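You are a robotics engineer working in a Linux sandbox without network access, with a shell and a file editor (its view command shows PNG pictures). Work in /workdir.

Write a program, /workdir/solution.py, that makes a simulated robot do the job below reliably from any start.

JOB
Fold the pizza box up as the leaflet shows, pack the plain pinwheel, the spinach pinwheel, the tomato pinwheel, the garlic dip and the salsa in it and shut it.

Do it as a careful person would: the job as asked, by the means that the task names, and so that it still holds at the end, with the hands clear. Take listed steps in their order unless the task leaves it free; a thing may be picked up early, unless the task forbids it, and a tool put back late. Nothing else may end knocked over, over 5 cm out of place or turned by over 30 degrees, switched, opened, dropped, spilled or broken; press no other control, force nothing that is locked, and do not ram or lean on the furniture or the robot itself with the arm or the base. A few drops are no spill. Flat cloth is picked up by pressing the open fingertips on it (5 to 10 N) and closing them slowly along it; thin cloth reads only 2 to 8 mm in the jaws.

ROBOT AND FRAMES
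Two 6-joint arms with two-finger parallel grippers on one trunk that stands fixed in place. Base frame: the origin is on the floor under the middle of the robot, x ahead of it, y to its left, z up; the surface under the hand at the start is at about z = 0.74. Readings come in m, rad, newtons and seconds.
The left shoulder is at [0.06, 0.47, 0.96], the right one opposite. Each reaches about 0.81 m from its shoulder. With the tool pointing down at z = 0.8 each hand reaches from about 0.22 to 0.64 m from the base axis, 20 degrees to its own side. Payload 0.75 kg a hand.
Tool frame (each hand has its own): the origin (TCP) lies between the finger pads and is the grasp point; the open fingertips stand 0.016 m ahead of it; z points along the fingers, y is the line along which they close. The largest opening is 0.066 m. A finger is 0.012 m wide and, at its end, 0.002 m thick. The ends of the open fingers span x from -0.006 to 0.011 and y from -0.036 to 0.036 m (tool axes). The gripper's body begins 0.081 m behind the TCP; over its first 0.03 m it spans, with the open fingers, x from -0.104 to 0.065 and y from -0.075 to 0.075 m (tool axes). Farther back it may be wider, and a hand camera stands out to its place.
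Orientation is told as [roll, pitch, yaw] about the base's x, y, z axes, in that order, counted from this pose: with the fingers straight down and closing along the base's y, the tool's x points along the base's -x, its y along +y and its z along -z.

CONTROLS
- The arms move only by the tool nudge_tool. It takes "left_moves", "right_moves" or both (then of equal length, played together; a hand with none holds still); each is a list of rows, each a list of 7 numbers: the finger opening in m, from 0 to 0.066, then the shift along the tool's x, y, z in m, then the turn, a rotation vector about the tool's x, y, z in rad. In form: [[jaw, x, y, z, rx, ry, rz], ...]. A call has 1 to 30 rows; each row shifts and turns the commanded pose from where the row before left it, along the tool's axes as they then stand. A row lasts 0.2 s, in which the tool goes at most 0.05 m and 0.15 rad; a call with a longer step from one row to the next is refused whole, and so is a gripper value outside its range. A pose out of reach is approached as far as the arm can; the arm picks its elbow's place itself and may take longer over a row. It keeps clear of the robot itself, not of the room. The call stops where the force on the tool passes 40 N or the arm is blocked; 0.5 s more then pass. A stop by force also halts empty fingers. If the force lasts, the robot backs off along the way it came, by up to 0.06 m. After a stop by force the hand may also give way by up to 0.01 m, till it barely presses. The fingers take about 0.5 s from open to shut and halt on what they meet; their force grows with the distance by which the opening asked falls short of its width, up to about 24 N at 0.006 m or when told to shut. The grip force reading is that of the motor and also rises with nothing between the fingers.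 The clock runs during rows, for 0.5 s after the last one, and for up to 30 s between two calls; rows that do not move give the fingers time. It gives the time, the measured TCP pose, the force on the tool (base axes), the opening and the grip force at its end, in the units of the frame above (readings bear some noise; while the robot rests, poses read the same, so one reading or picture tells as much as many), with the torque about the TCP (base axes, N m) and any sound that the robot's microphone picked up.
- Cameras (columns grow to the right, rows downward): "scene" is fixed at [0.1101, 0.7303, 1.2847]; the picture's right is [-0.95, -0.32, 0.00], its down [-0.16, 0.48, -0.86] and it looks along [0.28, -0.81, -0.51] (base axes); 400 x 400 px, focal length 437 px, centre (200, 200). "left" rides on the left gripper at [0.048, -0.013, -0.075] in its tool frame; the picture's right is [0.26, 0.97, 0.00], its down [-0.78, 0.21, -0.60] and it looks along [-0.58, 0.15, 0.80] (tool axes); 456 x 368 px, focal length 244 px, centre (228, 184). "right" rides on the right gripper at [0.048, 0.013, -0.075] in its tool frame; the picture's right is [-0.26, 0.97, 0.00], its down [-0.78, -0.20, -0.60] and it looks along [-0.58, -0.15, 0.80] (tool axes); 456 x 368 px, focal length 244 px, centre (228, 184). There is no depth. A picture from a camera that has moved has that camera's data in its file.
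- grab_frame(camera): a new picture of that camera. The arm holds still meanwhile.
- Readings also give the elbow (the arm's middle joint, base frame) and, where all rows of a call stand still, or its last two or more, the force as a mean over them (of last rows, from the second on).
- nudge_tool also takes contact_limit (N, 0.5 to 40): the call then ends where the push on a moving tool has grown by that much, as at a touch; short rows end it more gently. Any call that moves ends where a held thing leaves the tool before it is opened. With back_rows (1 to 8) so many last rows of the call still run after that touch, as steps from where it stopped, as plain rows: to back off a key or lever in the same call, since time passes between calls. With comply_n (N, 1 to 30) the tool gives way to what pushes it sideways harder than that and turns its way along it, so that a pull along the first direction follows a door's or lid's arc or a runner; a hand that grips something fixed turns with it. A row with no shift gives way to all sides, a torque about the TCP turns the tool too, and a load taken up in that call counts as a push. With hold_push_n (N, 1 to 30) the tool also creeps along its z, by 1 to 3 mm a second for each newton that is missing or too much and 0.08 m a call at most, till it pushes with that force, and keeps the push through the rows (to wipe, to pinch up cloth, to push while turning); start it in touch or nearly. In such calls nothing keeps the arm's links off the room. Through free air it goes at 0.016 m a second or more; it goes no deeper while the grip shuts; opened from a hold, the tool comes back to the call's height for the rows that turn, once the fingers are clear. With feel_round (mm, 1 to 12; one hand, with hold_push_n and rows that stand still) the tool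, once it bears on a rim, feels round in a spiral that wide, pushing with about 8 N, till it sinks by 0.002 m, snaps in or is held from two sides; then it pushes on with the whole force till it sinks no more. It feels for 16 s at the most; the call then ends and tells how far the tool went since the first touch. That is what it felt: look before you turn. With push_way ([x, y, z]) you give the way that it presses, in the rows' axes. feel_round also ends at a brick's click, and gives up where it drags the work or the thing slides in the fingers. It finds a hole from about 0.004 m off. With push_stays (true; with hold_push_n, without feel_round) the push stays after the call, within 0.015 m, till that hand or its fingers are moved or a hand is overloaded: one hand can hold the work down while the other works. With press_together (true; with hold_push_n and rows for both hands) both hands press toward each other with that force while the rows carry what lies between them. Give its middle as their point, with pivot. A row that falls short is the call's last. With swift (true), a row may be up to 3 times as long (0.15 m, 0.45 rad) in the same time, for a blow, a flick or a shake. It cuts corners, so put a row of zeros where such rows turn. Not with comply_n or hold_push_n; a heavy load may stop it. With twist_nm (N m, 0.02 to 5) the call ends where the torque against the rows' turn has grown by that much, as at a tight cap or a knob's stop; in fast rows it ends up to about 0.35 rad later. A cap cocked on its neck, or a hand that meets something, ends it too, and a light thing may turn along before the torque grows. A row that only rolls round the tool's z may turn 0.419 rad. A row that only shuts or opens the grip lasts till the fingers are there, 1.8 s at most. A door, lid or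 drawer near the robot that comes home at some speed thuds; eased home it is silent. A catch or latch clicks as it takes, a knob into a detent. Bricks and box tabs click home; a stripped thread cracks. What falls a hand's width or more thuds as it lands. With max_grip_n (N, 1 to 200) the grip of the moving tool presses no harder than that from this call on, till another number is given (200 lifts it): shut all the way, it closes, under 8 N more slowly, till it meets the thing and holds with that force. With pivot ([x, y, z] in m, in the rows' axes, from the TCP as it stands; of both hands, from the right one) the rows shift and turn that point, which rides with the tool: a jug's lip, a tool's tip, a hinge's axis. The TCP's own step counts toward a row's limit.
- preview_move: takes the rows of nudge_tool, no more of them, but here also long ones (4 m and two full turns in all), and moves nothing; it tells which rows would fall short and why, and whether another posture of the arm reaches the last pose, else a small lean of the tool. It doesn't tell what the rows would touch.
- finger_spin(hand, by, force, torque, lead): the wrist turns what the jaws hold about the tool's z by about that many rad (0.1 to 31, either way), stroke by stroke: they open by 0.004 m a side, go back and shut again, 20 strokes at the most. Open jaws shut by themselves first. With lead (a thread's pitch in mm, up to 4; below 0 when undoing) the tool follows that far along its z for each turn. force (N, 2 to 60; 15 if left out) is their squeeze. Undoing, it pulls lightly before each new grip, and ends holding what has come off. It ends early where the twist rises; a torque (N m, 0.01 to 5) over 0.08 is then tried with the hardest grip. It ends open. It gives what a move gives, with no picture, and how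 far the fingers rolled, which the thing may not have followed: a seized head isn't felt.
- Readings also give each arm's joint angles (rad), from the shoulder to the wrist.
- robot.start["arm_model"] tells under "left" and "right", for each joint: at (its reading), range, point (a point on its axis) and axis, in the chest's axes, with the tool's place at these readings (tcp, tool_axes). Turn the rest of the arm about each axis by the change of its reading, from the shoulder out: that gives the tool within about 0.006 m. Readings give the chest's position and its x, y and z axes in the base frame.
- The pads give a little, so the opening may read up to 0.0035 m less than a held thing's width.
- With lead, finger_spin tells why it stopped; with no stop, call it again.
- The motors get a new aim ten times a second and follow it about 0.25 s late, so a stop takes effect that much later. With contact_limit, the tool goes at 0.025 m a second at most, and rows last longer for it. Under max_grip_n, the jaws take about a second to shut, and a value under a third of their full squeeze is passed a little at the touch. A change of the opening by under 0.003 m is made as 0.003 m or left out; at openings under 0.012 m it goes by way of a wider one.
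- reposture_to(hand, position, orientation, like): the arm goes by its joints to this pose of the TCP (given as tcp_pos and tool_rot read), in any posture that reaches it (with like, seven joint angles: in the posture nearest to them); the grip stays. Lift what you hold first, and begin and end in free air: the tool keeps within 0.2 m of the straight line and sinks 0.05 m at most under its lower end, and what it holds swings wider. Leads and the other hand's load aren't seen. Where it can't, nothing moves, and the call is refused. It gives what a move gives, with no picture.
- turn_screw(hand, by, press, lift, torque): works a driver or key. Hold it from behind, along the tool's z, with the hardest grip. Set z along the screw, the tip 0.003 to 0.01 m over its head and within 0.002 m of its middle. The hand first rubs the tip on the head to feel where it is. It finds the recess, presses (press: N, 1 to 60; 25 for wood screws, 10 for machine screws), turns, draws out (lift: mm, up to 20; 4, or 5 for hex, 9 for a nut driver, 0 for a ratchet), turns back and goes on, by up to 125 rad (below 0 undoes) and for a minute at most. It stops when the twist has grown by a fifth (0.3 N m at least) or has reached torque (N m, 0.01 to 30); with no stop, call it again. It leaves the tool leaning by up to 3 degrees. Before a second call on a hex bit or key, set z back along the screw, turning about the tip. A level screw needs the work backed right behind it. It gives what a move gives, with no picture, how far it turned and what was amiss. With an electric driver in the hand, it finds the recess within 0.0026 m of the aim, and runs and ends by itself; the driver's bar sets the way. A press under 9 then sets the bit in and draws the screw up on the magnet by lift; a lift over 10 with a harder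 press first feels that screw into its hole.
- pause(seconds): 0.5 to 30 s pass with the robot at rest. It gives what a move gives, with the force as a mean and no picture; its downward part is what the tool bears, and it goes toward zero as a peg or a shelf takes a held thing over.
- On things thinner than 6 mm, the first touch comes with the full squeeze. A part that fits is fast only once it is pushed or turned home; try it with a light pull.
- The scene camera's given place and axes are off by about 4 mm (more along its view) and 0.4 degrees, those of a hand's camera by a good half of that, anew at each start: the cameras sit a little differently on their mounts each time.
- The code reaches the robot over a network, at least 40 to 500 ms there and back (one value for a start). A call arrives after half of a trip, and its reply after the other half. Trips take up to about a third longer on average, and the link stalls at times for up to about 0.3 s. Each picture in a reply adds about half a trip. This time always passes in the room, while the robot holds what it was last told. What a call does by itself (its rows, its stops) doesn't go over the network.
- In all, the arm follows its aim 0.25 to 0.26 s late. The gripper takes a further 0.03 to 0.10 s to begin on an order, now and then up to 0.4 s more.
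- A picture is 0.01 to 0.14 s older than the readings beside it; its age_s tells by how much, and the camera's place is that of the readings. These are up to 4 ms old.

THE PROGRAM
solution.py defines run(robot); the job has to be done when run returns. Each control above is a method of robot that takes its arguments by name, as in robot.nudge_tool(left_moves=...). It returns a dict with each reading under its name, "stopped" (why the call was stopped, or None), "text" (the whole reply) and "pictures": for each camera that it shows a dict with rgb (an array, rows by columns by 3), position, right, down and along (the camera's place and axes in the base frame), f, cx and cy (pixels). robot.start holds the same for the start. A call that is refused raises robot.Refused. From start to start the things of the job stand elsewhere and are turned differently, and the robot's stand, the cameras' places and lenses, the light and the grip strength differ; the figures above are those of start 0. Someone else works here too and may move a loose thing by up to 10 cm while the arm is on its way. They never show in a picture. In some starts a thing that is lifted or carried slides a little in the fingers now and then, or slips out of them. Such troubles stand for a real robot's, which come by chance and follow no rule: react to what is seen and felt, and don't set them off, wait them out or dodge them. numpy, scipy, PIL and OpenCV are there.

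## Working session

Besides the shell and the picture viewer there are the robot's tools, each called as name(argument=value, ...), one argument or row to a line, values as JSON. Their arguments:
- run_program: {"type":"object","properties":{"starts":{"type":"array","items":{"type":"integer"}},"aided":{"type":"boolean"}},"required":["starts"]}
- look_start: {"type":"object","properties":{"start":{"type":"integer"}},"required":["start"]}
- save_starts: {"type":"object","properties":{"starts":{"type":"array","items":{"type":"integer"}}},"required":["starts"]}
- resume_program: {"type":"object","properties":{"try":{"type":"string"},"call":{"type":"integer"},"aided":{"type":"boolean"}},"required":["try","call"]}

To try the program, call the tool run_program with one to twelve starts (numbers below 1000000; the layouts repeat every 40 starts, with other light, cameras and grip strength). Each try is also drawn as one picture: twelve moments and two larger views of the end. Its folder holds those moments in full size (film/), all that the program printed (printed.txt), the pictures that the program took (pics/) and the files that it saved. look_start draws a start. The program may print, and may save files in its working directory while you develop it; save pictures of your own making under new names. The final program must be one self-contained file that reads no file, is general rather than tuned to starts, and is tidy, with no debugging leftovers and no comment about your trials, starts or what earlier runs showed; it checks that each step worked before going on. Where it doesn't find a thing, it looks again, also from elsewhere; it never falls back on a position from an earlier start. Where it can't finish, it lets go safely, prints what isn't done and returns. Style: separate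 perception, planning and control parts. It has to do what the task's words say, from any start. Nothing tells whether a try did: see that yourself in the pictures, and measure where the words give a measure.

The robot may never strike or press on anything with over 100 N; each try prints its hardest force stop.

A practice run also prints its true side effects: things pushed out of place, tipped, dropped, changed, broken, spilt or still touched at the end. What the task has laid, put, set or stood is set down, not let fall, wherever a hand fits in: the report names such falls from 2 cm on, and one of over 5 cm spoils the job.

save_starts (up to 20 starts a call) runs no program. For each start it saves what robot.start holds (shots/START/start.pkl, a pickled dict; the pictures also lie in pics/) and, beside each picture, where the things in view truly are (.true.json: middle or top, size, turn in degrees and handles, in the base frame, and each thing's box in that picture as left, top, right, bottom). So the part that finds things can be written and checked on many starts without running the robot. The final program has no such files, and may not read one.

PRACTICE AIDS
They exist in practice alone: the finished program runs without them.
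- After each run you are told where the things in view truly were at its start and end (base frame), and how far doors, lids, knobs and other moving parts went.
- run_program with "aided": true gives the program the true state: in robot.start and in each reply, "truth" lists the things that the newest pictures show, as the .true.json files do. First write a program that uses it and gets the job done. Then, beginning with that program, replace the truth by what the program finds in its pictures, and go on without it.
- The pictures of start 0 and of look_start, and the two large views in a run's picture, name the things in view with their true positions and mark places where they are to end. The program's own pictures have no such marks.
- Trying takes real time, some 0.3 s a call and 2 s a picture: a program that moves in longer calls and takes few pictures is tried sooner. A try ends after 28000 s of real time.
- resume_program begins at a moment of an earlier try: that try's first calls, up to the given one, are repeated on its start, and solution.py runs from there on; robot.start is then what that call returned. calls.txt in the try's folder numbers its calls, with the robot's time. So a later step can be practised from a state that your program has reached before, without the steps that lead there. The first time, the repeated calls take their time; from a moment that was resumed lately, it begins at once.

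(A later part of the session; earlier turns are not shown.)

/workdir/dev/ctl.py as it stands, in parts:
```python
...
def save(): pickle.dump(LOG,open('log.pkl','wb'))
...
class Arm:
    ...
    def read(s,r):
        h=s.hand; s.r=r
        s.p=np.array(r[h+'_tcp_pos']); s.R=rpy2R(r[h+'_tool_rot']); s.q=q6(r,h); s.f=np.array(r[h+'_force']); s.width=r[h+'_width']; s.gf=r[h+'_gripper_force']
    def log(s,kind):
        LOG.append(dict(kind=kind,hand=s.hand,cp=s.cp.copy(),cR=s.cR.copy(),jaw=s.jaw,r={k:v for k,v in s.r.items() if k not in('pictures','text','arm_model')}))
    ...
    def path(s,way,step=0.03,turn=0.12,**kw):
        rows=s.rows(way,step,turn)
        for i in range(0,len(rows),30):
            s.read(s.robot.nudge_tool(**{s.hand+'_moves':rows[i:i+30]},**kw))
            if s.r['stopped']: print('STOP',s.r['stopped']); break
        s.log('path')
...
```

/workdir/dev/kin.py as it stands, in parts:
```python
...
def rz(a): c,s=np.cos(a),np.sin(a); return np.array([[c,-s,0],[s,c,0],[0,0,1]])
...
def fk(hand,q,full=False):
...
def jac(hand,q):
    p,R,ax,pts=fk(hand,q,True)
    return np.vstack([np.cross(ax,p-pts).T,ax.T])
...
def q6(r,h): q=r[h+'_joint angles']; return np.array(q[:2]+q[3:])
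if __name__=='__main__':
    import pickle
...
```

run_program(
  starts=[0,3,9],
  aided=true,
)

```text
start 0: the program ran to its end; ended at 119 s after 97 calls; force stops 0; side effects: none; picture: runs/005_start0/film.png
truly, at the start (base frame, m): pizza box middle [0.331, -0.102, 0.741], turned -175.0 degrees; plain pinwheel middle [0.568, 0.243, 0.754], turned -93.0 degrees; pizza box inside top [0.331, -0.103, 0.743], turned -175.0 degrees; spinach pinwheel middle [0.483, 0.247, 0.754], turned -23.0 degrees; tomato pinwheel middle [0.399, 0.252, 0.754], turned 47.0 degrees; garlic dip middle [0.524, 0.163, 0.754], turned 87.0 degrees; salsa middle [0.434, 0.168, 0.754], turned 87.0 degrees; pizza box front wall middle [0.321, 0.024, 0.741], turned to -0.0 degrees (shut 90.0, open 0.0); pizza box right side middle [0.211, -0.111, 0.741], turned to 0.0 degrees (shut 90.0, open 0.0); pizza box right front ear middle [0.2, 0.016, 0.741], turned to -0.0 degrees (shut 90.0, open 0.0); pizza box wall top middle [0.319, 0.052, 0.741], turned to -0.0 degrees (shut 90.0, open 0.0); pizza box inner wall middle [0.317, 0.079, 0.741], turned to 0.0 degrees (shut 90.0, open 0.0); pizza box left side middle [0.452, -0.092, 0.741], turned to 0.0 degrees (shut 90.0, open 0.0); pizza box left front ear middle [0.442, 0.035, 0.741], turned to -0.0 degrees (shut 90.0, open 0.0); pizza box back wall middle [0.341, -0.228, 0.741], turned to -0.0 degrees (shut 90.0, open 0.0); pizza box right back ear middle [0.221, -0.237, 0.741], turned to 0.0 degrees (shut 90.0, open 0.0)
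truly, at the end (base frame, m): pizza box middle [0.331, -0.102, 0.741], turned -175.0 degrees; plain pinwheel middle [0.568, 0.243, 0.754], turned -93.0 degrees; pizza box inside top [0.331, -0.103, 0.743], turned -175.0 degrees; spinach pinwheel middle [0.483, 0.247, 0.754], turned -23.0 degrees; tomato pinwheel middle [0.399, 0.252, 0.754], turned 47.0 degrees; garlic dip middle [0.524, 0.163, 0.754], turned 87.0 degrees; salsa middle [0.434, 0.168, 0.754], turned 87.0 degrees; pizza box back wall middle [0.341, -0.228, 0.741], turned to -0.0 degrees (shut 90.0, open 0.0); pizza box right back ear middle [0.221, -0.237, 0.741], turned to 0.0 degrees (shut 90.0, open 0.0); pizza box left back ear middle [0.462, -0.217, 0.741], turned to 0.0 degrees (shut 90.0, open 0.0); pizza box lid middle [0.351, -0.348, 0.741], turned to 0.0 degrees (shut 90.0, open 0.0); pizza box right side middle [0.211, -0.111, 0.741], turned to 0.0 degrees (shut 90.0, open 0.0); pizza box right lid wing middle [0.24, -0.36, 0.741], turned to 0.0 degrees (shut 90.0, open 0.0); pizza box left side middle [0.452, -0.092, 0.741], turned to 0.0 degrees (shut 90.0, open 0.0); pizza box left lid wing middle [0.462, -0.343, 0.741], turned to 0.0 degrees (shut 90.0, open 0.0); pizza box lid flap middle [0.36, -0.464, 0.741], turned to 0.0 degrees (shut 90.0, open 0.0)
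truly, parts that move: pizza box front wall turns from 90 (shut) to 0 (open) degrees: -0 at the start, -0 to -0 on the way, -0 at the end; pizza box right side turns from 90 (shut) to 0 (open) degrees: 0 at the start, 0 to 0 on the way, 0 at the end; pizza box right front ear turns from 90 (shut) to 0 (open) degrees: -0 at the start, -0 to -0 on the way, -0 at the end; pizza box wall top turns from 90 (shut) to 0 (open) degrees: -0 at the start, -0 to -0 on the way, -0 at the end; pizza box inner wall turns from 90 (shut) to 0 (open) degrees: 0 at the start, 0 to 0 on the way, 0 at the end; pizza box left side turns from 90 (shut) to 0 (open) degrees: 0 at the start, 0 to 0 on the way, 0 at the end; pizza box left front ear turns from 90 (shut) to 0 (open) degrees: -0 at the start, -0 to -0 on the way, -0 at the end; pizza box back wall turns from 90 (shut) to 0 (open) degrees: -0 at the start, -0 to -0 on the way, -0 at the end

start 3: the program ran to its end; ended at 163 s after 97 calls; force stops 0; side effects: none; picture: runs/005_start3/film.png
truly, at the start (base frame, m): pizza box middle [0.381, -0.163, 0.741], turned -169.0 degrees; plain pinwheel middle [0.525, 0.194, 0.754], turned -84.0 degrees; pizza box inside top [0.382, -0.165, 0.743], turned -169.0 degrees; spinach pinwheel middle [0.44, 0.184, 0.754], turned -14.0 degrees; tomato pinwheel middle [0.356, 0.175, 0.754], turned 56.0 degrees; garlic dip middle [0.494, 0.108, 0.754], turned 96.0 degrees; salsa middle [0.404, 0.098, 0.754], turned 96.0 degrees; black serving tray middle [0.445, 0.144, 0.746], turned 96.0 degrees; pizza box front wall middle [0.357, -0.039, 0.741], turned to -0.0 degrees (shut 90.0, open 0.0); pizza box left side middle [0.5, -0.139, 0.741], turned to 0.0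 degrees (shut 90.0, open 0.0); pizza box wall top middle [0.352, -0.012, 0.741], turned to -0.0 degrees (shut 90.0, open 0.0); pizza box left front ear middle [0.475, -0.014, 0.741], turned to -0.0 degrees (shut 90.0, open 0.0); pizza box inner wall middle [0.346, 0.015, 0.741], turned to 0.0 degrees (shut 90.0, open 0.0); pizza box back wall middle [0.406, -0.287, 0.741], turned to -0.0 degrees (shut 90.0, open 0.0); pizza box left back ear middle [0.525, -0.263, 0.741], turned to 0.0 degrees (shut 90.0, open 0.0); small orange t-shirt middle [0.422, 0.418, 0.772], its own corners (two of the hem, then the upper outer ends) [[0.501, 0.423, 0.741], [0.429, 0.415, 0.741], [0.373, 0.517, 0.741], [0.477, 0.341, 0.741]], the middle of its top edge [0.338, 0.441, 0.745], 20% lying open
truly, at the end (base frame, m): pizza box middle [0.381, -0.163, 0.741], turned -169.0 degrees; plain pinwheel middle [0.525, 0.194, 0.754], turned -84.0 degrees; pizza box inside top [0.382, -0.165, 0.743], turned -169.0 degrees; spinach pinwheel middle [0.44, 0.184, 0.754], turned -14.0 degrees; tomato pinwheel middle [0.356, 0.175, 0.754], turned 56.0 degrees; garlic dip middle [0.494, 0.108, 0.754], turned 96.0 degrees; salsa middle [0.404, 0.098, 0.754], turned 96.0 degrees; pizza box back wall middle [0.406, -0.287, 0.741], turned to -0.0 degrees (shut 90.0, open 0.0); pizza box right back ear middle [0.287, -0.31, 0.741], turned to 0.0 degrees (shut 90.0, open 0.0); pizza box lid middle [0.43, -0.405, 0.741], turned to 0.0 degrees (shut 90.0, open 0.0); pizza box left back ear middle [0.525, -0.263, 0.741], turned to 0.0 degrees (shut 90.0, open 0.0); pizza box right lid wing middle [0.321, -0.43, 0.741], turned to 0.0 degrees (shut 90.0, open 0.0); pizza box left lid wing middle [0.539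, -0.387, 0.741], turned to 0.0 degrees (shut 90.0, open 0.0); pizza box left side middle [0.5, -0.139, 0.741], turned to 0.0 degrees (shut 90.0, open 0.0); pizza box lid flap middle [0.452, -0.52, 0.741], turned to 0.0 degrees (shut 90.0, open 0.0); pizza box front wall middle [0.357, -0.039, 0.741], turned to -0.0 degrees (shut 90.0, open 0.0)
truly, parts that move: pizza box front wall turns from 90 (shut) to 0 (open) degrees: -0 at the start, -0 to -0 on the way, -0 at the end; pizza box left side turns from 90 (shut) to 0 (open) degrees: 0 at the start, 0 to 0 on the way, 0 at the end; pizza box wall top turns from 90 (shut) to 0 (open) degrees: -0 at the start, -0 to -0 on the way, -0 at the end; pizza box left front ear turns from 90 (shut) to 0 (open) degrees: -0 at the start, -0 to -0 on the way, -0 at the end; pizza box inner wall turns from 90 (shut) to 0 (open) degrees: 0 at the start, 0 to 0 on the way, 0 at the end; pizza box back wall turns from 90 (shut) to 0 (open) degrees: -0 at the start, -0 to -0 on the way, -0 at the end; pizza box left back ear turns from 90 (shut) to 0 (open) degrees: 0 at the start, 0 to 0 on the way, 0 at the end; pizza box lid turns from 90 (shut) to 0 (open) degrees: 0 at the start, 0 to 0 on the way, 0 at the end

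start 9: the program ran to its end; ended at 128 s after 97 calls; force stops 0; side effects: none; picture: runs/005_start9/film.png
truly, at the start (base frame, m): pizza box middle [0.393, -0.234, 0.741], turned 164.0 degrees; plain pinwheel middle [0.582, 0.172, 0.754], turned -85.0 degrees; pizza box inside top [0.393, -0.235, 0.743], turned 164.0 degrees; spinach pinwheel middle [0.497, 0.165, 0.754], turned -15.0 degrees; tomato pinwheel middle [0.413, 0.157, 0.754], turned 55.0 degrees; garlic dip middle [0.549, 0.087, 0.754], turned 95.0 degrees; salsa middle [0.46, 0.079, 0.754], turned 95.0 degrees; black serving tray middle [0.501, 0.124, 0.746], turned 95.0 degrees; pizza box right front ear middle [0.311, -0.079, 0.741], turned to -0.0 degrees (shut 90.0, open 0.0); pizza box inner wall middle [0.442, -0.059, 0.741], turned to 0.0 degrees (shut 90.0, open 0.0); pizza box right side middle [0.277, -0.201, 0.741], turned to 0.0 degrees (shut 90.0, open 0.0); pizza box wall top middle [0.435, -0.085, 0.741], turned to -0.0 degrees (shut 90.0, open 0.0); pizza box front wall middle [0.427, -0.112, 0.741], turned to -0.0 degrees (shut 90.0, open 0.0); small orange t-shirt middle [0.472, 0.368, 0.772], its own corners (two of the hem, then the upper outer ends) [[0.551, 0.373, 0.741], [0.479, 0.365, 0.741], [0.423, 0.467, 0.741], [0.527, 0.291, 0.741]], the middle of its top edge [0.388, 0.391, 0.745], 20% lying open; pizza box right back ear middle [0.243, -0.323, 0.741], turned to 0.0 degrees (shut 90.0, open 0.0); pizza box back wall middle [0.36, -0.355, 0.741], turned to -0.0 degrees (shut 90.0, open 0.0)
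truly, at the end (base frame, m): pizza box middle [0.393, -0.234, 0.741], turned 164.0 degrees; plain pinwheel middle [0.582, 0.172, 0.754], turned -85.0 degrees; pizza box inside top [0.393, -0.235, 0.743], turned 164.0 degrees; spinach pinwheel middle [0.497, 0.165, 0.754], turned -15.0 degrees; tomato pinwheel middle [0.413, 0.157, 0.754], turned 55.0 degrees; garlic dip middle [0.549, 0.087, 0.754], turned 95.0 degrees; salsa middle [0.46, 0.079, 0.754], turned 95.0 degrees; pizza box front wall middle [0.427, -0.112, 0.741], turned to -0.0 degrees (shut 90.0, open 0.0); pizza box wall top middle [0.435, -0.085, 0.741], turned to -0.0 degrees (shut 90.0, open 0.0); pizza box inner wall middle [0.442, -0.059, 0.741], turned to 0.0 degrees (shut 90.0, open 0.0); pizza box left front ear middle [0.544, -0.143, 0.741], turned to -0.0 degrees (shut 90.0, open 0.0); pizza box right front ear middle [0.311, -0.079, 0.741], turned to -0.0 degrees (shut 90.0, open 0.0); pizza box left side middle [0.51, -0.266, 0.741], turned to 0.0 degrees (shut 90.0, open 0.0); pizza box right side middle [0.277, -0.201, 0.741], turned to 0.0 degrees (shut 90.0, open 0.0); pizza box back wall middle [0.36, -0.355, 0.741], turned to -0.0 degrees (shut 90.0, open 0.0); pizza box left back ear middle [0.476, -0.387, 0.741], turned to 0.0 degrees (shut 90.0, open 0.0)
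truly, parts that move: pizza box right front ear turns from 90 (shut) to 0 (open) degrees: -0 at the start, -0 to -0 on the way, -0 at the end; pizza box inner wall turns from 90 (shut) to 0 (open) degrees: 0 at the start, 0 to 0 on the way, 0 at the end; pizza box right side turns from 90 (shut) to 0 (open) degrees: 0 at the start, 0 to 0 on the way, 0 at the end; pizza box wall top turns from 90 (shut) to 0 (open) degrees: -0 at the start, -0 to -0 on the way, -0 at the end; pizza box front wall turns from 90 (shut) to 0 (open) degrees: -0 at the start, -0 to -0 on the way, -0 at the end; pizza box right back ear turns from 90 (shut) to 0 (open) degrees: 0 at the start, 0 to 0 on the way, 0 at the end; pizza box back wall turns from 90 (shut) to 0 (open) degrees: -0 at the start, -0 to -0 on the way, -0 at the end; pizza box left front ear turns from 90 (shut) to 0 (open) degrees: -0 at the start, -0 to -0 on the way, -0 at the end
```

```bash
cd /workdir; ls runs/005_start0; cat > tmp/rect.py <<'E'
import sys; sys.path.insert(0,'dev')
from kin import *
import pickle,cv2
from PIL import Image
L=pickle.load(open('runs/005_start0/log.pkl','rb'))
S=[l for l in L if l['kind']=='shot']
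c0=np.array([0.331,-0.102,0.743]);B=rz(np.radians(5))
res=0.001
V,U=np.meshgrid(np.arange(-0.42,0.24,res),np.arange(-0.18,0.18,res))
P=c0+np.stack([U,V,0*U],-1)@B.T
out=[]
for s in S[:8]:
    c=s['pic']; D=P-c['position']; z=D@c['along']
    x=(D@c['right']/z*c['f']+c['cx']).astype('f4'); y=(D@c['down']/z*c['f']+c['cy']).astype('f4'); x[z<0]=-1
    im=cv2.remap(c['rgb'],x,y,cv2.INTER_CUBIC)
    for u in(-.0965,.0965): cv2.line(im,(0,int((u+.18)/res)),(700,int((u+.18)/res)),(0,255,0),1)
    for v in(-.1015,.1015): cv2.line(im,(int((v+.42)/res),0),(int((v+.42)/res),400),(0,255,0),1)
    out.append(im)
Image.fromarray(np.vstack([np.hstack(out[i:i+2]) for i in range(0,8,2)])).save('tmp/m.png')
E
python3 tmp/rect.py
```

```text
calls.txt
film
film.png
log.pkl
pics
printed.txt
solution.py
```

View /workdir/tmp/m.png

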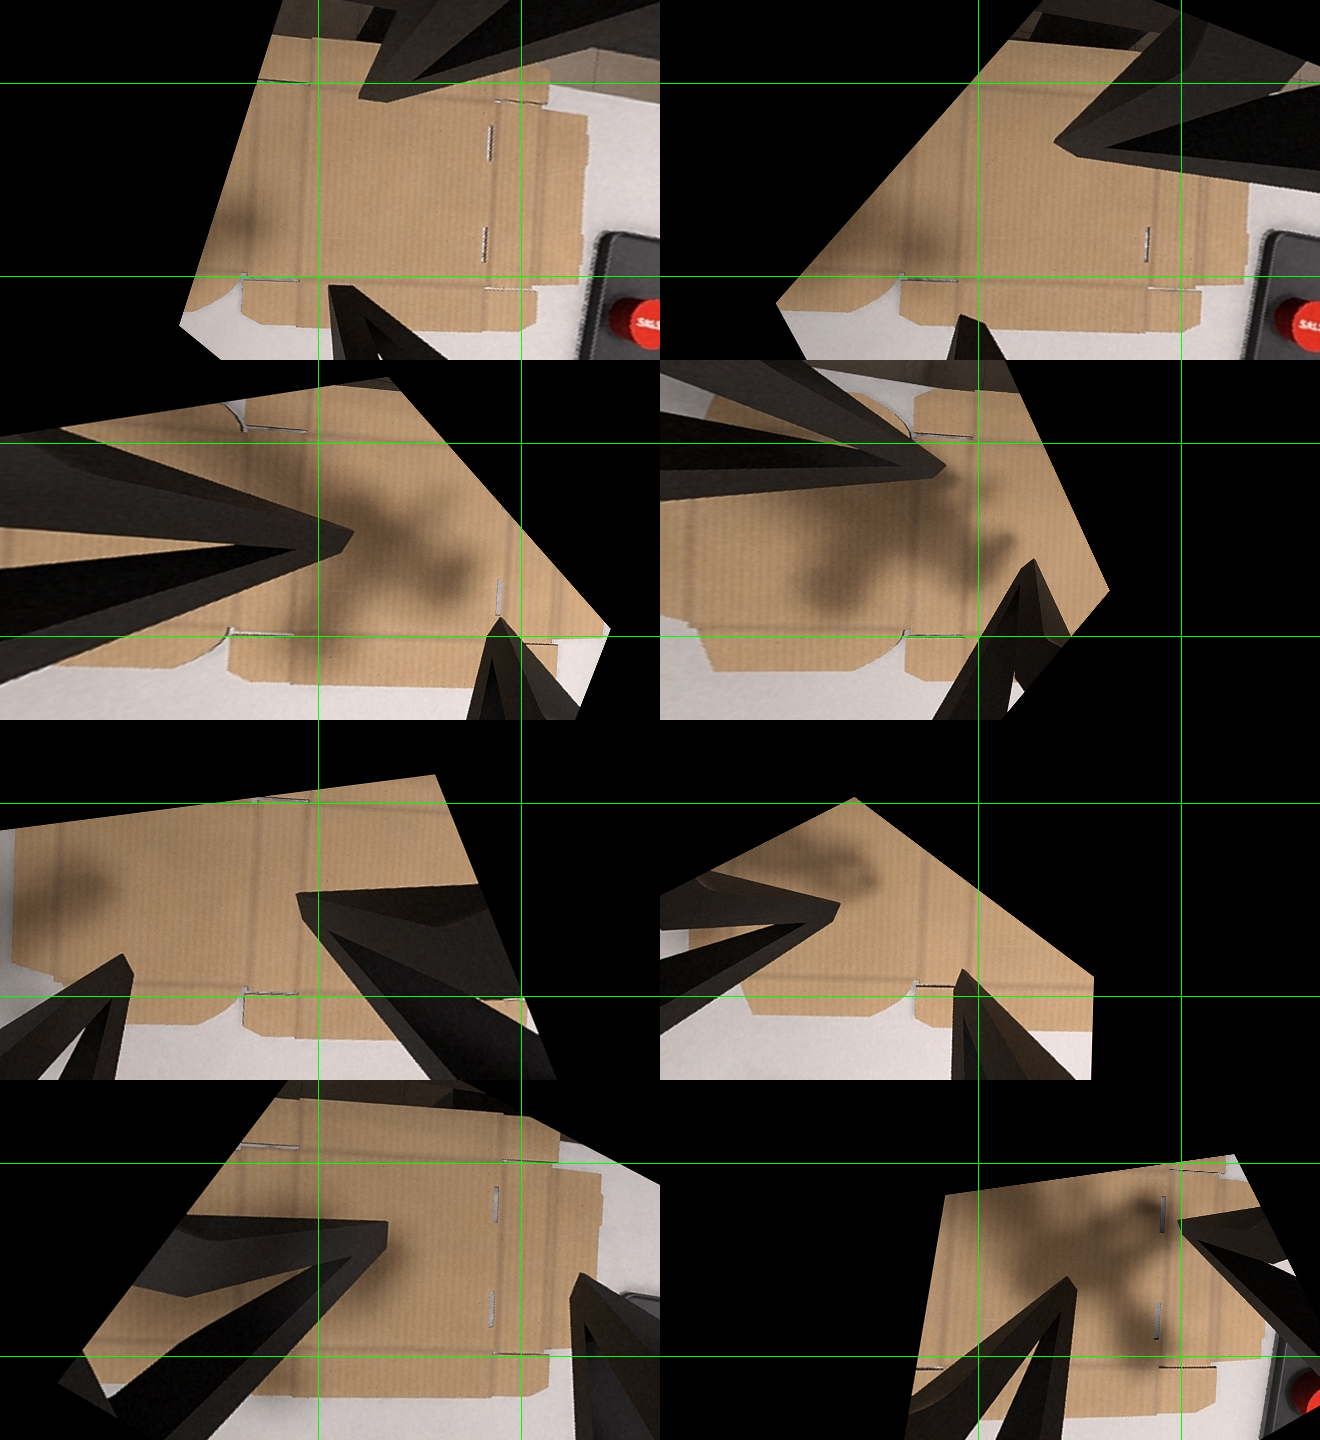

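```bash
cd /workdir; cat > dev/flatfit.py <<'E'
import sys; sys.path.insert(0,'dev')
from kin import *
import pickle,cv2
from PIL import Image
from scipy.ndimage import map_coordinates, gaussian_filter
def expm(v): return Rot.from_rotvec(v).as_matrix()
HALF=np.array([(0,203),(34,203),(34,206),(68,206),(68,203),(86,203),(86,157),(96.5,157),(None,None),(99,156),(135,156),(143.5,140),(143.5,98.5),(145.5,98.5),(145.5,-98.5),(143.5,-98.5),(143.5,-135),(135,-153),(99,-153),(None,None),(100,-158),(115,-174),(130.5,-200),(130.5,-325),(92.5,-340),(None,None),(88,-345),(75,-383),(0,-383)],float)/1000
CREASE=np.array([[(96.5,-95),(96.5,90)],[(-96.5,-95),(-96.5,90)],[(-90,-101.5),(90,-101.5)],[(-90,-150.5),(90,-150.5)],[(-85,-343),(85,-343)],[(92.5,-160),(92.5,-335)],[(-92.5,-160),(-92.5,-335)],[(-30,101.5),(30,101.5)]])/1000
def samples(HALF=HALF):
    P=[];N=[];K=[]
    for sg in(1,-1):
        for a,b in zip(HALF[:-1],HALF[1:]):
            L=np.linalg.norm(b-a)
            if not L>0.008: continue
            t=(b-a)/L; n=np.array([-t[1],t[0]])
            for s in np.arange(0.003,L-0.002,0.004):
                P.append((a+t*s)*[sg,1]);N.append(n*[sg,1]);K.append(0)
    for a,b in CREASE:
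        L=np.linalg.norm(b-a);t=(b-a)/L
        for s in np.arange(0,L,0.006): P.append(a+t*s);N.append([-t[1],t[0]]);K.append(1)
    P=np.array(P);N=np.array(N)
    return np.c_[P,np.zeros(len(P))],np.c_[N,np.zeros(len(N))],np.array(K)
def proj(P,o,Rc,c):
    D=(P-o)@Rc; return D[:,:2]/D[:,2:]*c['f']+[c['cx']-.5,c['cy']-.5],D[:,2]
def fit(c,c0,B,fmask,HALF=HALF,init=None):
    rgb=gaussian_filter(c['rgb'].astype(float),(.7,.7,0)); ch=(rgb[...,0]-rgb[...,2])/(rgb.sum(2)+30); lum=np.log(gaussian_filter(rgb.sum(2),.8)+10)
    o=np.array(c['position']);Rc=np.array([c['right'],c['down'],c['along']]).T; u,_,v=np.linalg.svd(Rc);Rc=u@v
    o0,R0_=o.copy(),Rc.copy()
    if init is not None: o,Rc=init
    P,N,K=samples(HALF); P=c0+P@B.T;N=N@B.T
    for W in ((30,30,20,14,8,6,4,4,4,3,3) if init is None else (5,4,3,3)):
        x,z=proj(P,o,Rc,c); x2,_=proj(P+N*1e-3,o,Rc,c); t=proj(P+np.cross(N,[0,0,1])*1e-3,o,Rc,c)[0]-x
        n=np.c_[-t[:,1],t[:,0]];n/=np.linalg.norm(n,axis=1)[:,None];n*=np.sign((n*(x2-x)).sum(1))[:,None]
        s=np.arange(-W-1,W+1.01,.5); X=x[:,None]+n[:,None]*s[None,:,None]
        g=lambda im,o=1,cv=0:map_coordinates(im,[X[...,1],X[...,0]],order=o,cval=cv)
        bad=g(fmask,1,1)>0.01
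        a=g(ch); sc=np.zeros_like(a); sc[:,2:-2]=(a[:,:-4]-a[:,4:])/0.03
        l=g(lum); s2=np.zeros_like(a); s2[:,4:-4]=(l[:,:-8]+l[:,8:]-2*l[:,4:-4])/0.03
        sc=np.where(K[:,None]==0,sc,s2 if W<=8 else 0); sc[bad]=0
        i=np.clip(sc.argmax(1),1,len(s)-2); r=np.arange(len(P)); y0,y1,y2=sc[r,i-1],sc[r,i],sc[r,i+1]
        d=s[i]+.25*(y0-y2)/np.minimum(y0-2*y1+y2,-1e-6)
        ok=(y1>1)&(z>0.03)&(y0>0)&(y2>0)&(abs(d)<W)
        J=np.zeros((len(P),6))
        for k in range(6):
            e=np.zeros(6);e[k]=1e-4
            J[:,k]=((proj(P,o+e[:3],expm(e[3:])@Rc,c)[0]-x)*n).sum(1)/1e-4
        pr=np.r_[o-o0,Rot.from_matrix(Rc@R0_.T).as_rotvec()]; Pw=np.diag(1/np.array([.015]*3+[.08]*3)**2)*(1 if W<=8 else W**2/10)
        e=np.zeros(6)
        for it in range(6):
            res=d-J@e; w=ok/(1+(res/(W/5))**2)*np.where(K==1,.4,1)
            H=J.T@(J*w[:,None])+Pw; e=np.linalg.solve(H,J.T@(w*d)-Pw@pr)
        o=o+e[:3];Rc=expm(e[3:])@Rc
    return o,Rc,H,int((ok&(abs(res)<1)).sum()),np.median(abs(res[ok])) if ok.any() else 9
def load(run):
    L=pickle.load(open(run+'/log.pkl','rb')); S=[l for l in L if l['kind']=='shot']
    b=[t for s in S for t in s['truth'] if t['name']=='pizza box'][0]
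    c0=np.array(b['centre']);c0[2]=0.7425
    piv={t['name']:t for s in S for t in s['truth'] if 'pivot' in t}
    f=np.array(piv['pizza box inner wall']['handles'][0])-piv['pizza box lid flap']['handles'][0]
    B=rz(np.arctan2(f[1],f[0])-np.pi/2)
    m=np.max([s['pic']['rgb'].max(2) for s in S],0)<75
    fmask=cv2.dilate(m.astype('u1'),np.ones((9,9),'u1')).astype(float)
    return L,S,c0,B,fmask
if __name__=='__main__':
    res=0.0004
    V,U=np.meshgrid(np.arange(-0.40,0.22,res),np.arange(-0.16,0.16,res))
    acc=np.zeros(U.shape+(3,));wt=np.zeros(U.shape)
    for st in (0,3,9):
        L,S,c0,B,fmask=load(f'runs/005_start{st}')
        P=(c0+np.stack([U,V,0*U],-1)@B.T).reshape(-1,3)
        out=[]
        for s in S:
            c=s['pic'];o,Rc,H,n,med=fit(c,c0,B,fmask); out.append((s,o,Rc,H,n,med))
            Rr=np.array([c['right'],c['down'],c['along']]).T
            if st==0: print(n,round(med,2),np.round((o-c['position'])*1e3,1),np.round(np.degrees(Rot.from_matrix(Rc@Rr.T).as_rotvec()),1),s['q'])
            if n>80 and med<0.5:
                x,z=proj(P,o,Rc,c); x[z<.02]=-9; x=x.reshape(U.shape+(2,)).astype('f4')
                im=cv2.remap(c['rgb'],x,None,cv2.INTER_CUBIC); D=P-o
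                w=cv2.remap(1-fmask,x,None,cv2.INTER_LINEAR)*((abs(D[:,2])/np.linalg.norm(D,axis=1))**6/z**2).reshape(U.shape)
                acc+=im*w[...,None];wt+=w
        pickle.dump(out,open(f'tmp/fit{st}.pkl','wb'))
    acc=acc+acc[::-1];wt=wt+wt[::-1]
    im=(acc/(wt[...,None]+1e-9)).astype('u1')[400:]
    np.save('tmp/mean.npy',im)
    im=np.vstack([cv2.resize(im[:,:800],None,fx=2,fy=2,interpolation=cv2.INTER_CUBIC),cv2.resize(im[:,750:1550],None,fx=2,fy=2,interpolation=cv2.INTER_CUBIC)])
    for k,v0 in enumerate((-400,-100)):
        for v in range(v0,v0+320,10):
            for u in range(0,160,10): cv2.circle(im,((v-v0)*5,u*5+k*800),2 if (u%50==0 and v%50==0) else 1,(0,0,255),-1)
            if v%50==0: cv2.putText(im,str(v),((v-v0)*5,k*800+15),0,.5,(0,0,255))
    Image.fromarray(im).save('tmp/m.png')
E
python3 dev/flatfit.py
```

```text
201 0.27 [-3.2  0.6 -5.1] [ 3.9 -0.3  2.3] [ 0.649  0.435  1.424  0.051  1.576 -0.942]
218 0.29 [-5.1 -1.6 -5. ] [ 3.9 -0.2  2.3] [ 0.737  0.424  1.37  -0.009  1.597 -0.452]
191 0.35 [-4.3 -0.7  2.5] [3.3 0.2 2.4] [0.981 0.794 0.916 0.016 1.574 1.48 ]
165 0.4 [-3.3 -0.1 -1.1] [2.8 0.  2.4] [0.815 0.475 1.698 0.106 1.14  1.553]
191 0.38 [-1.4 -6.3 -4.1] [ 4.4 -1.1  1.9] [ 0.36   0.269  1.698  0.138  1.508 -0.131]
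111 0.33 [ 1.  -2.9  3.6] [ 2.  -1.   1.9] [0.529 0.058 2.279 0.188 0.597 0.682]
209 0.2 [-1.  -1.3  0.5] [ 4.3 -1.   1.6] [0.812 0.618 1.086 0.452 1.583 0.93 ]
64 0.23 [-2.3  2.6 -6.3] [3.7 0.4 2. ] [1.031 0.97  0.812 0.049 1.728 0.508]
79 0.12 [-13.1  -2.8  18.6] [ 2.2 -1.2  1.6] [0.721 0.773 0.911 0.23  1.758 0.712]
141 0.43 [-9.3  3.3 -0.6] [ 2.4 -1.8  2.6] [0.459 0.291 1.754 0.094 1.314 2.19 ]
135 0.33 [-4.4 -1.8  1.9] [3.5 0.  2.9] [ 0.752  0.257  1.728 -0.054  1.3    0.504]
105 0.36 [ 0.6 -1.5  0.9] [ 2.4 -1.9  0.8] [0.494 0.265 2.126 0.475 0.812 0.361]
104 0.22 [-3.8  3.8  0.1] [2.2 0.1 2. ] [ 0.953  0.56   1.569 -0.159  1.019  0.67 ]
61 0.37 [-8.8 12.  -4.8] [2.4 0.9 1.6] [ 0.925  0.808  1.122 -0.164  1.703 -0.686]
148 0.24 [-4.4  1.8  2.7] [2.9 0.1 2.1] [ 1.054  0.473  1.691 -0.023  0.977  1.025]
186 0.45 [-8.4 -4.1  1.3] [ 1.2 -4.4  0.3] [0.358 0.079 2.087 0.653 0.82  1.267]
96 0.3 [-1.  -2.7  4.1] [1.3 1.1 0.7] [0.829 0.841 0.82  0.11  1.885 0.506]
216 0.44 [-1.2  1.3  1.7] [2.6 0.1 2. ] [ 0.817  0.157  1.84  -0.012  1.168  1.813]
109 0.55 [-0.8  5.8  2.8] [ 2.2 -0.5  1.2] [0.782 0.721 1.248 0.223 1.239 1.328]
221 0.4 [-5.  -6.6  4.8] [ 3.1 -2.9  1.2] [0.724 0.408 1.471 0.487 1.005 2.342]
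158 0.24 [8.2 3.  5. ] [1.7 0.4 1.8] [ 0.532 -0.024  2.398  0.197  0.75   0.644]
183 0.26 [-2.7  0.1 -3.2] [4.2 0.7 2.1] [0.888 0.492 1.438 0.07  1.595 0.122]
205 0.19 [-8.   0.6  1.3] [ 2.7 -0.9  2.5] [ 1.093  0.559  1.299 -0.007  1.192  1.529]
157 0.41 [ 1.8 -8.9 -0.8] [ 5.2 -1.2  1.9] [0.538 0.225 1.836 0.36  1.255 0.391]
```

View /workdir/tmp/m.png

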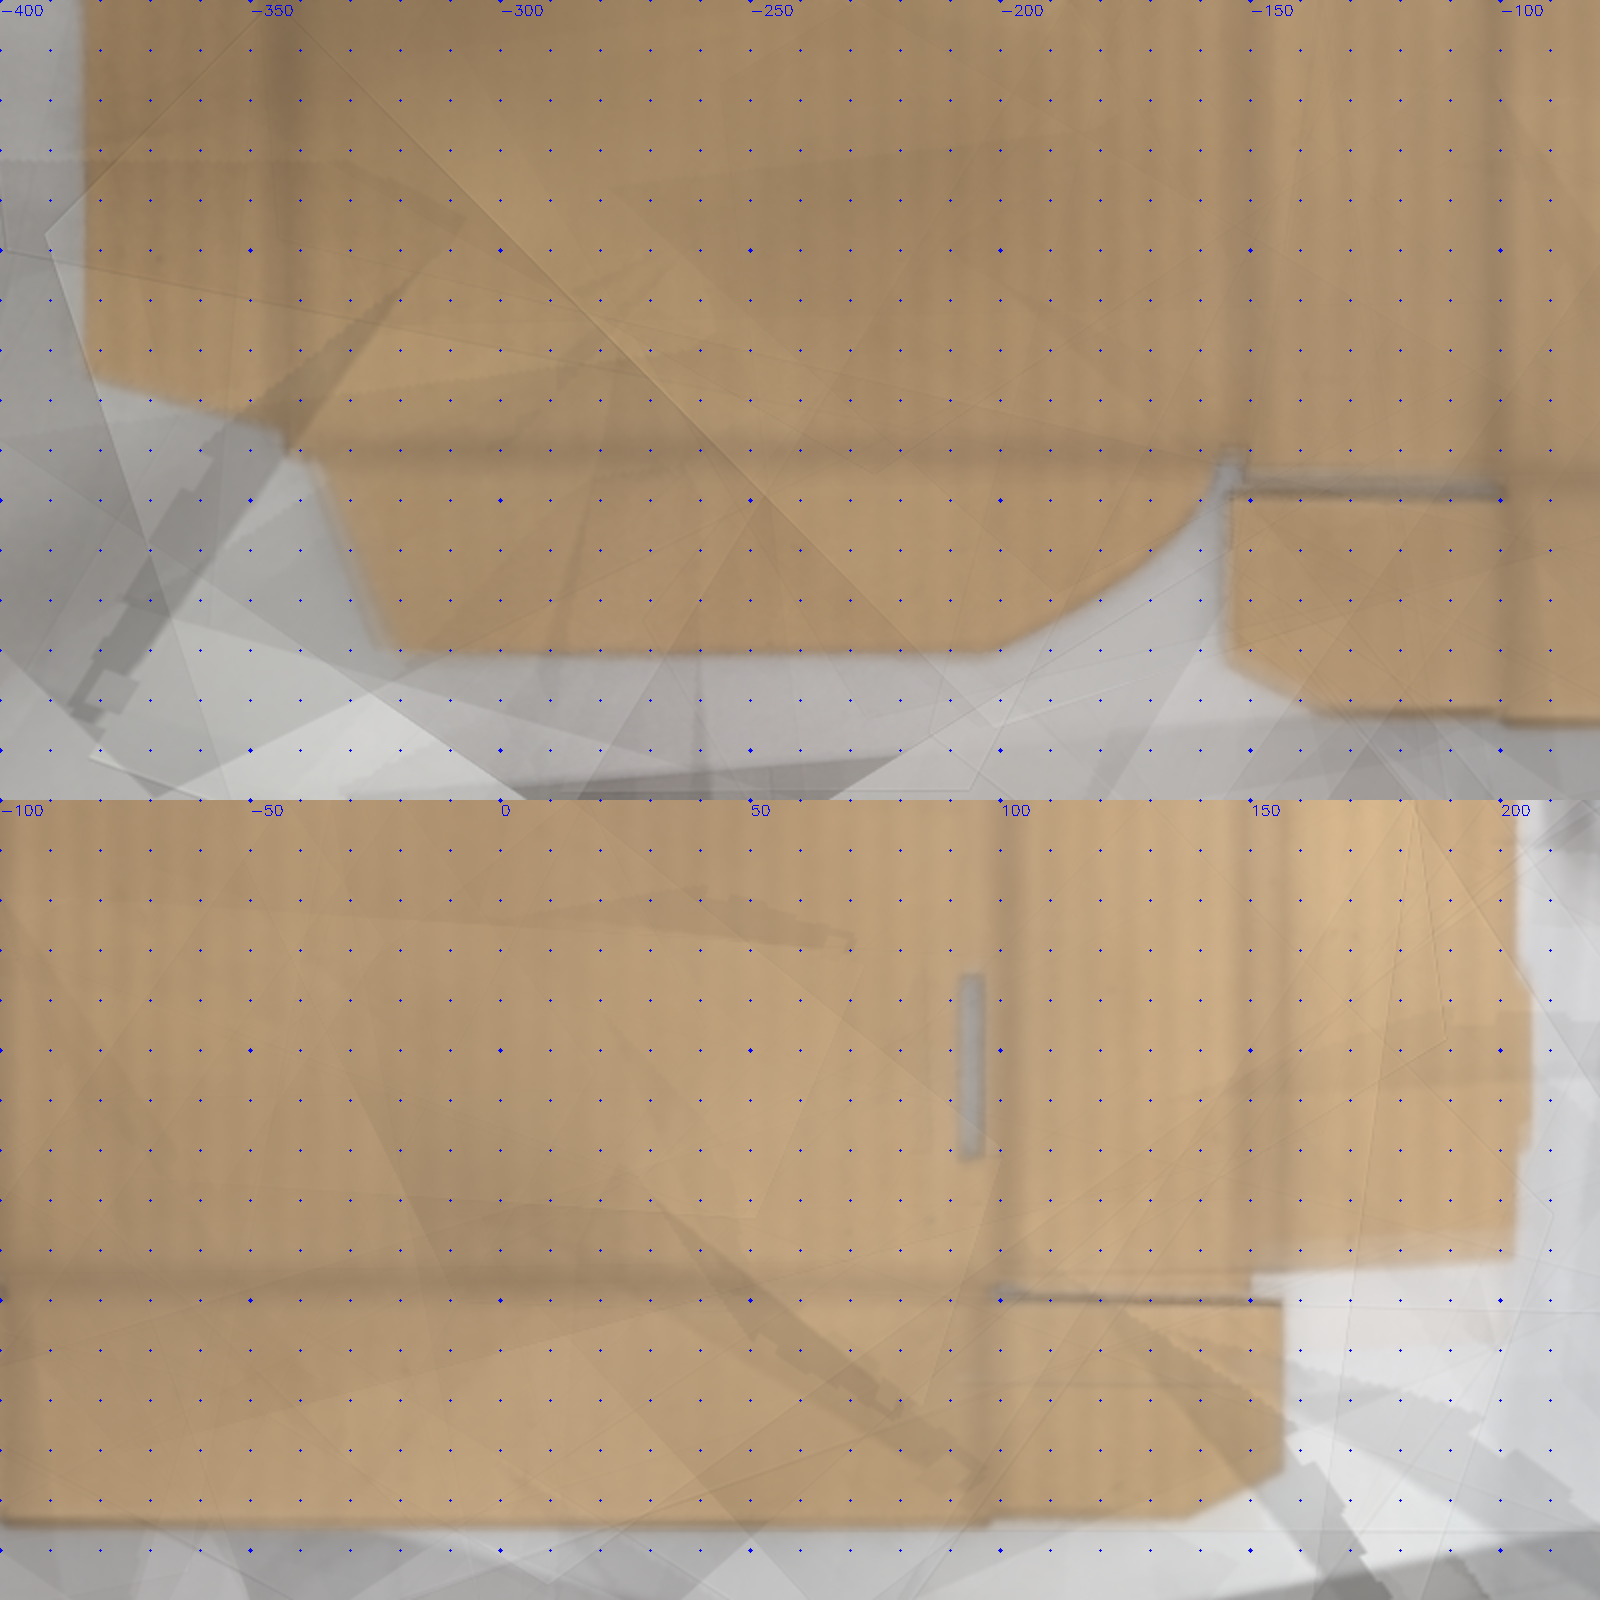

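```bash
cd /workdir; python3 - <<'E'
import re
s=open('dev/flatfit.py').read()
s=re.sub(r"HALF=np.array\(\[\(0,203\).*\n","HALF=np.array([(0,203),(34,203),(37,206),(68,206),(71,203),(92,203),(94.5,151),(None,None),(100.5,156.5),(134,156.5),(143.5,138),(143.5,98.5),(145.5,98.5),(145.5,-100.5),(143.5,-100.5),(143.5,-136.5),(134,-154.5),(100.5,-154.5),(None,None),(103,-162),(113,-172),(122,-185),(130.5,-201),(130.5,-322),(92.5,-337),(None,None),(86,-344),(75,-383),(0,-383)],float)/1000\n",s)
s=s.replace("if st==0: print","if 0: print")
open('dev/flatfit.py','w').write(s)
E
python3 dev/flatfit.py
cat > tmp/err.py <<'E'
import sys; sys.path.insert(0,'dev')
from kin import *
import pickle
from scipy.optimize import least_squares
np.set_printoptions(precision=2,suppress=True,linewidth=170)
def expm(v): return Rot.from_rotvec(v).as_matrix()
def grav(q):
    p,R,ax,pts=fk('right',q,True)
    ms=[(0.8,(pts[1]+pts[2])/2,2),(0.6,(pts[2]+pts[4])/2,4),(0.8,pts[4]+R[:,2]*0.08,6)]
    t=np.zeros(6)
    for m,c,n in ms:
        for j in range(n): t[j]+=ax[j]@np.cross(c-pts[j],[0,0,-9.81*m])
    return t
for st in (0,3,9):
    D=[d for d in pickle.load(open(f'tmp/fit{st}.pkl','rb')) if d[4]>90 and d[5]<0.5]
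    def res(x,mode,raw=False):
        out=[]
        for s,o,Rc,H,n,med in D:
            c=s['pic']; q=s['q']; p,R=fk('right',q)
            Rr=np.array([c['right'],c['down'],c['along']]).T
            po=R.T@(c['position']-p); Ro=R.T@Rr
            g=grav(q); dq=x[:6].copy()
            if mode>=1: dq+=x[12:18]*g*.1
            if mode>=2: dq+=x[18:24]*np.tanh(jac('right',q)[:3].T@s['f']/0.3)
            p2,R2=fk('right',q+dq)
            e=np.r_[p2+R2@(po+x[6:9])-o+(x[24:27] if mode>=3 else 0),Rot.from_matrix(R2@expm(x[9:12])@Ro@Rc.T).as_rotvec()]
            Cv=np.linalg.inv(H)*1.5**2+np.diag([.0005]*3+[.002]*3)**2
            out.append(e if raw else np.linalg.cholesky(np.linalg.inv(Cv)).T@e)
        if raw: return np.array(out)
        return np.r_[np.concatenate(out),x[:6]/.05,x[6:9]/.002,x[9:12]/.005,x[12:18]/.2,x[18:24]/.02,x[24:27]/.005]
    for mode in (0,1,2,3):
        r=least_squares(res,np.zeros(27),args=(mode,),loss='soft_l1')
        x=r.x;e=res(x,mode,True)
        print(st,len(D),mode,round(r.cost,1),'off',np.degrees(x[:6]),'cam',x[6:9]*1e3,np.degrees(x[9:12]),'med',np.median(abs(e),0)*[1e3,1e3,1e3,57,57,57])
        if mode: print('        g',np.degrees(x[12:18]*.1),'bl',np.degrees(x[18:24]),x[24:]*1e3)
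E
python3 tmp/err.py
```

```text
0 22 0 170.4 off [-0.11 -1.14  1.32  1.89 -2.23 -3.35] cam [-0.4   0.1   3.26] [-0.32 -0.25 -0.03] med [1.92 1.16 1.29 0.27 0.43 0.19]
0 22 1 159.1 off [-0.07 -1.86  1.54  1.94 -2.17 -3.25] cam [-0.77  0.28  4.77] [-0.22 -0.22 -0.03] med [1.74 1.34 1.36 0.36 0.55 0.19]
        g [-0.    0.07 -0.05  2.05 -0.16  0.  ] bl [0. 0. 0. 0. 0. 0.] [0. 0. 0.]
0 22 2 153.5 off [-0.09 -1.96  1.24  1.99 -2.31 -3.28] cam [-0.85  0.48  4.79] [-0.1  -0.23 -0.03] med [1.97 1.44 1.13 0.31 0.48 0.21]
        g [-0.    0.09  0.08  1.92 -0.41 -0.  ] bl [ 0.03  0.04  0.09 -0.18 -0.18  0.  ] [0. 0. 0.]
0 22 3 125.7 off [-0.94  0.81 -1.78  1.77 -1.53 -3.94] cam [-1.71  0.65  1.6 ] [-0.04 -0.09 -0.04] med [1.94 1.39 1.22 0.28 0.43 0.23]
        g [ 0.   -0.11  0.26  0.23 -0.59  0.  ] bl [ 0.03 -0.    0.09 -0.   -0.09  0.  ] [-12.86  -1.9   -2.28]
3 21 0 156.8 off [ 1.78 -0.77  1.83 -3.28 -3.61 -1.41] cam [-0.89  0.81  0.8 ] [ 0.19  0.01 -0.03] med [3.18 2.06 1.49 0.22 0.49 0.21]
3 21 1 148.5 off [ 1.78 -1.58  2.2  -3.28 -3.56 -1.42] cam [-1.17  0.88  1.92] [ 0.22  0.09 -0.03] med [3.06 2.23 1.1  0.33 0.52 0.2 ]
        g [ 0.    0.11 -0.1   0.82 -0.32  0.  ] bl [0. 0. 0. 0. 0. 0.] [0. 0. 0.]
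3 21 2 146.2 off [ 1.79 -1.51  2.12 -3.29 -3.58 -1.42] cam [-0.85  0.94  1.69] [ 0.2   0.08 -0.03] med [2.83 2.5  1.04 0.29 0.55 0.18]
        g [ 0.    0.1  -0.08  0.78 -0.28 -0.  ] bl [ 0.04 -0.01  0.01  0.17 -0.01  0.  ] [0. 0. 0.]
3 21 3 117.9 off [ 1.25 -0.58  0.11 -3.35 -2.78 -1.94] cam [-1.32  1.04  1.7 ] [ 0.28  0.06 -0.04] med [1.93 1.18 1.2  0.18 0.34 0.14]
        g [ 0.    0.04  0.08  0.1  -0.26  0.  ] bl [ 0.02  0.04 -0.02  0.1   0.02  0.  ] [-7.9  -0.09 -3.48]
9 22 0 116.6 off [-0.06 -1.5   1.8   1.22 -2.01  2.3 ] cam [ 2.97  1.65 -2.42] [-0.13 -0.06 -0.01] med [2.72 1.56 0.99 0.18 0.3  0.26]
9 22 1 103.9 off [ 0.05 -2.26  1.56  1.08 -1.89  2.42] cam [ 2.88  1.49 -1.55] [-0.27  0.05 -0.  ] med [1.95 1.39 1.01 0.29 0.27 0.21]
        g [0.   0.1  0.1  1.39 0.09 0.  ] bl [0. 0. 0. 0. 0. 0.] [0. 0. 0.]
9 22 2 100.8 off [ 0.05 -2.28  1.55  1.07 -1.87  2.41] cam [ 2.81  1.61 -1.43] [-0.29  0.02 -0.  ] med [1.96 1.4  0.97 0.29 0.3  0.24]
        g [-0.    0.1   0.11  1.36  0.14 -0.  ] bl [-0.05  0.02 -0.05  0.16  0.03  0.  ] [0. 0. 0.]
9 22 3 64.9 off [-0.11  0.29 -0.3   1.1  -1.27  2.3 ] cam [ 3.77  2.24 -3.22] [-0.14 -0.2  -0.  ] med [1.93 1.22 0.89 0.16 0.45 0.18]
        g [-0.   -0.1  -0.02 -0.38 -0.02  0.  ] bl [-0.02 -0.05  0.08  0.01 -0.1   0.  ] [-8.3  -5.34 -2.51]
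```

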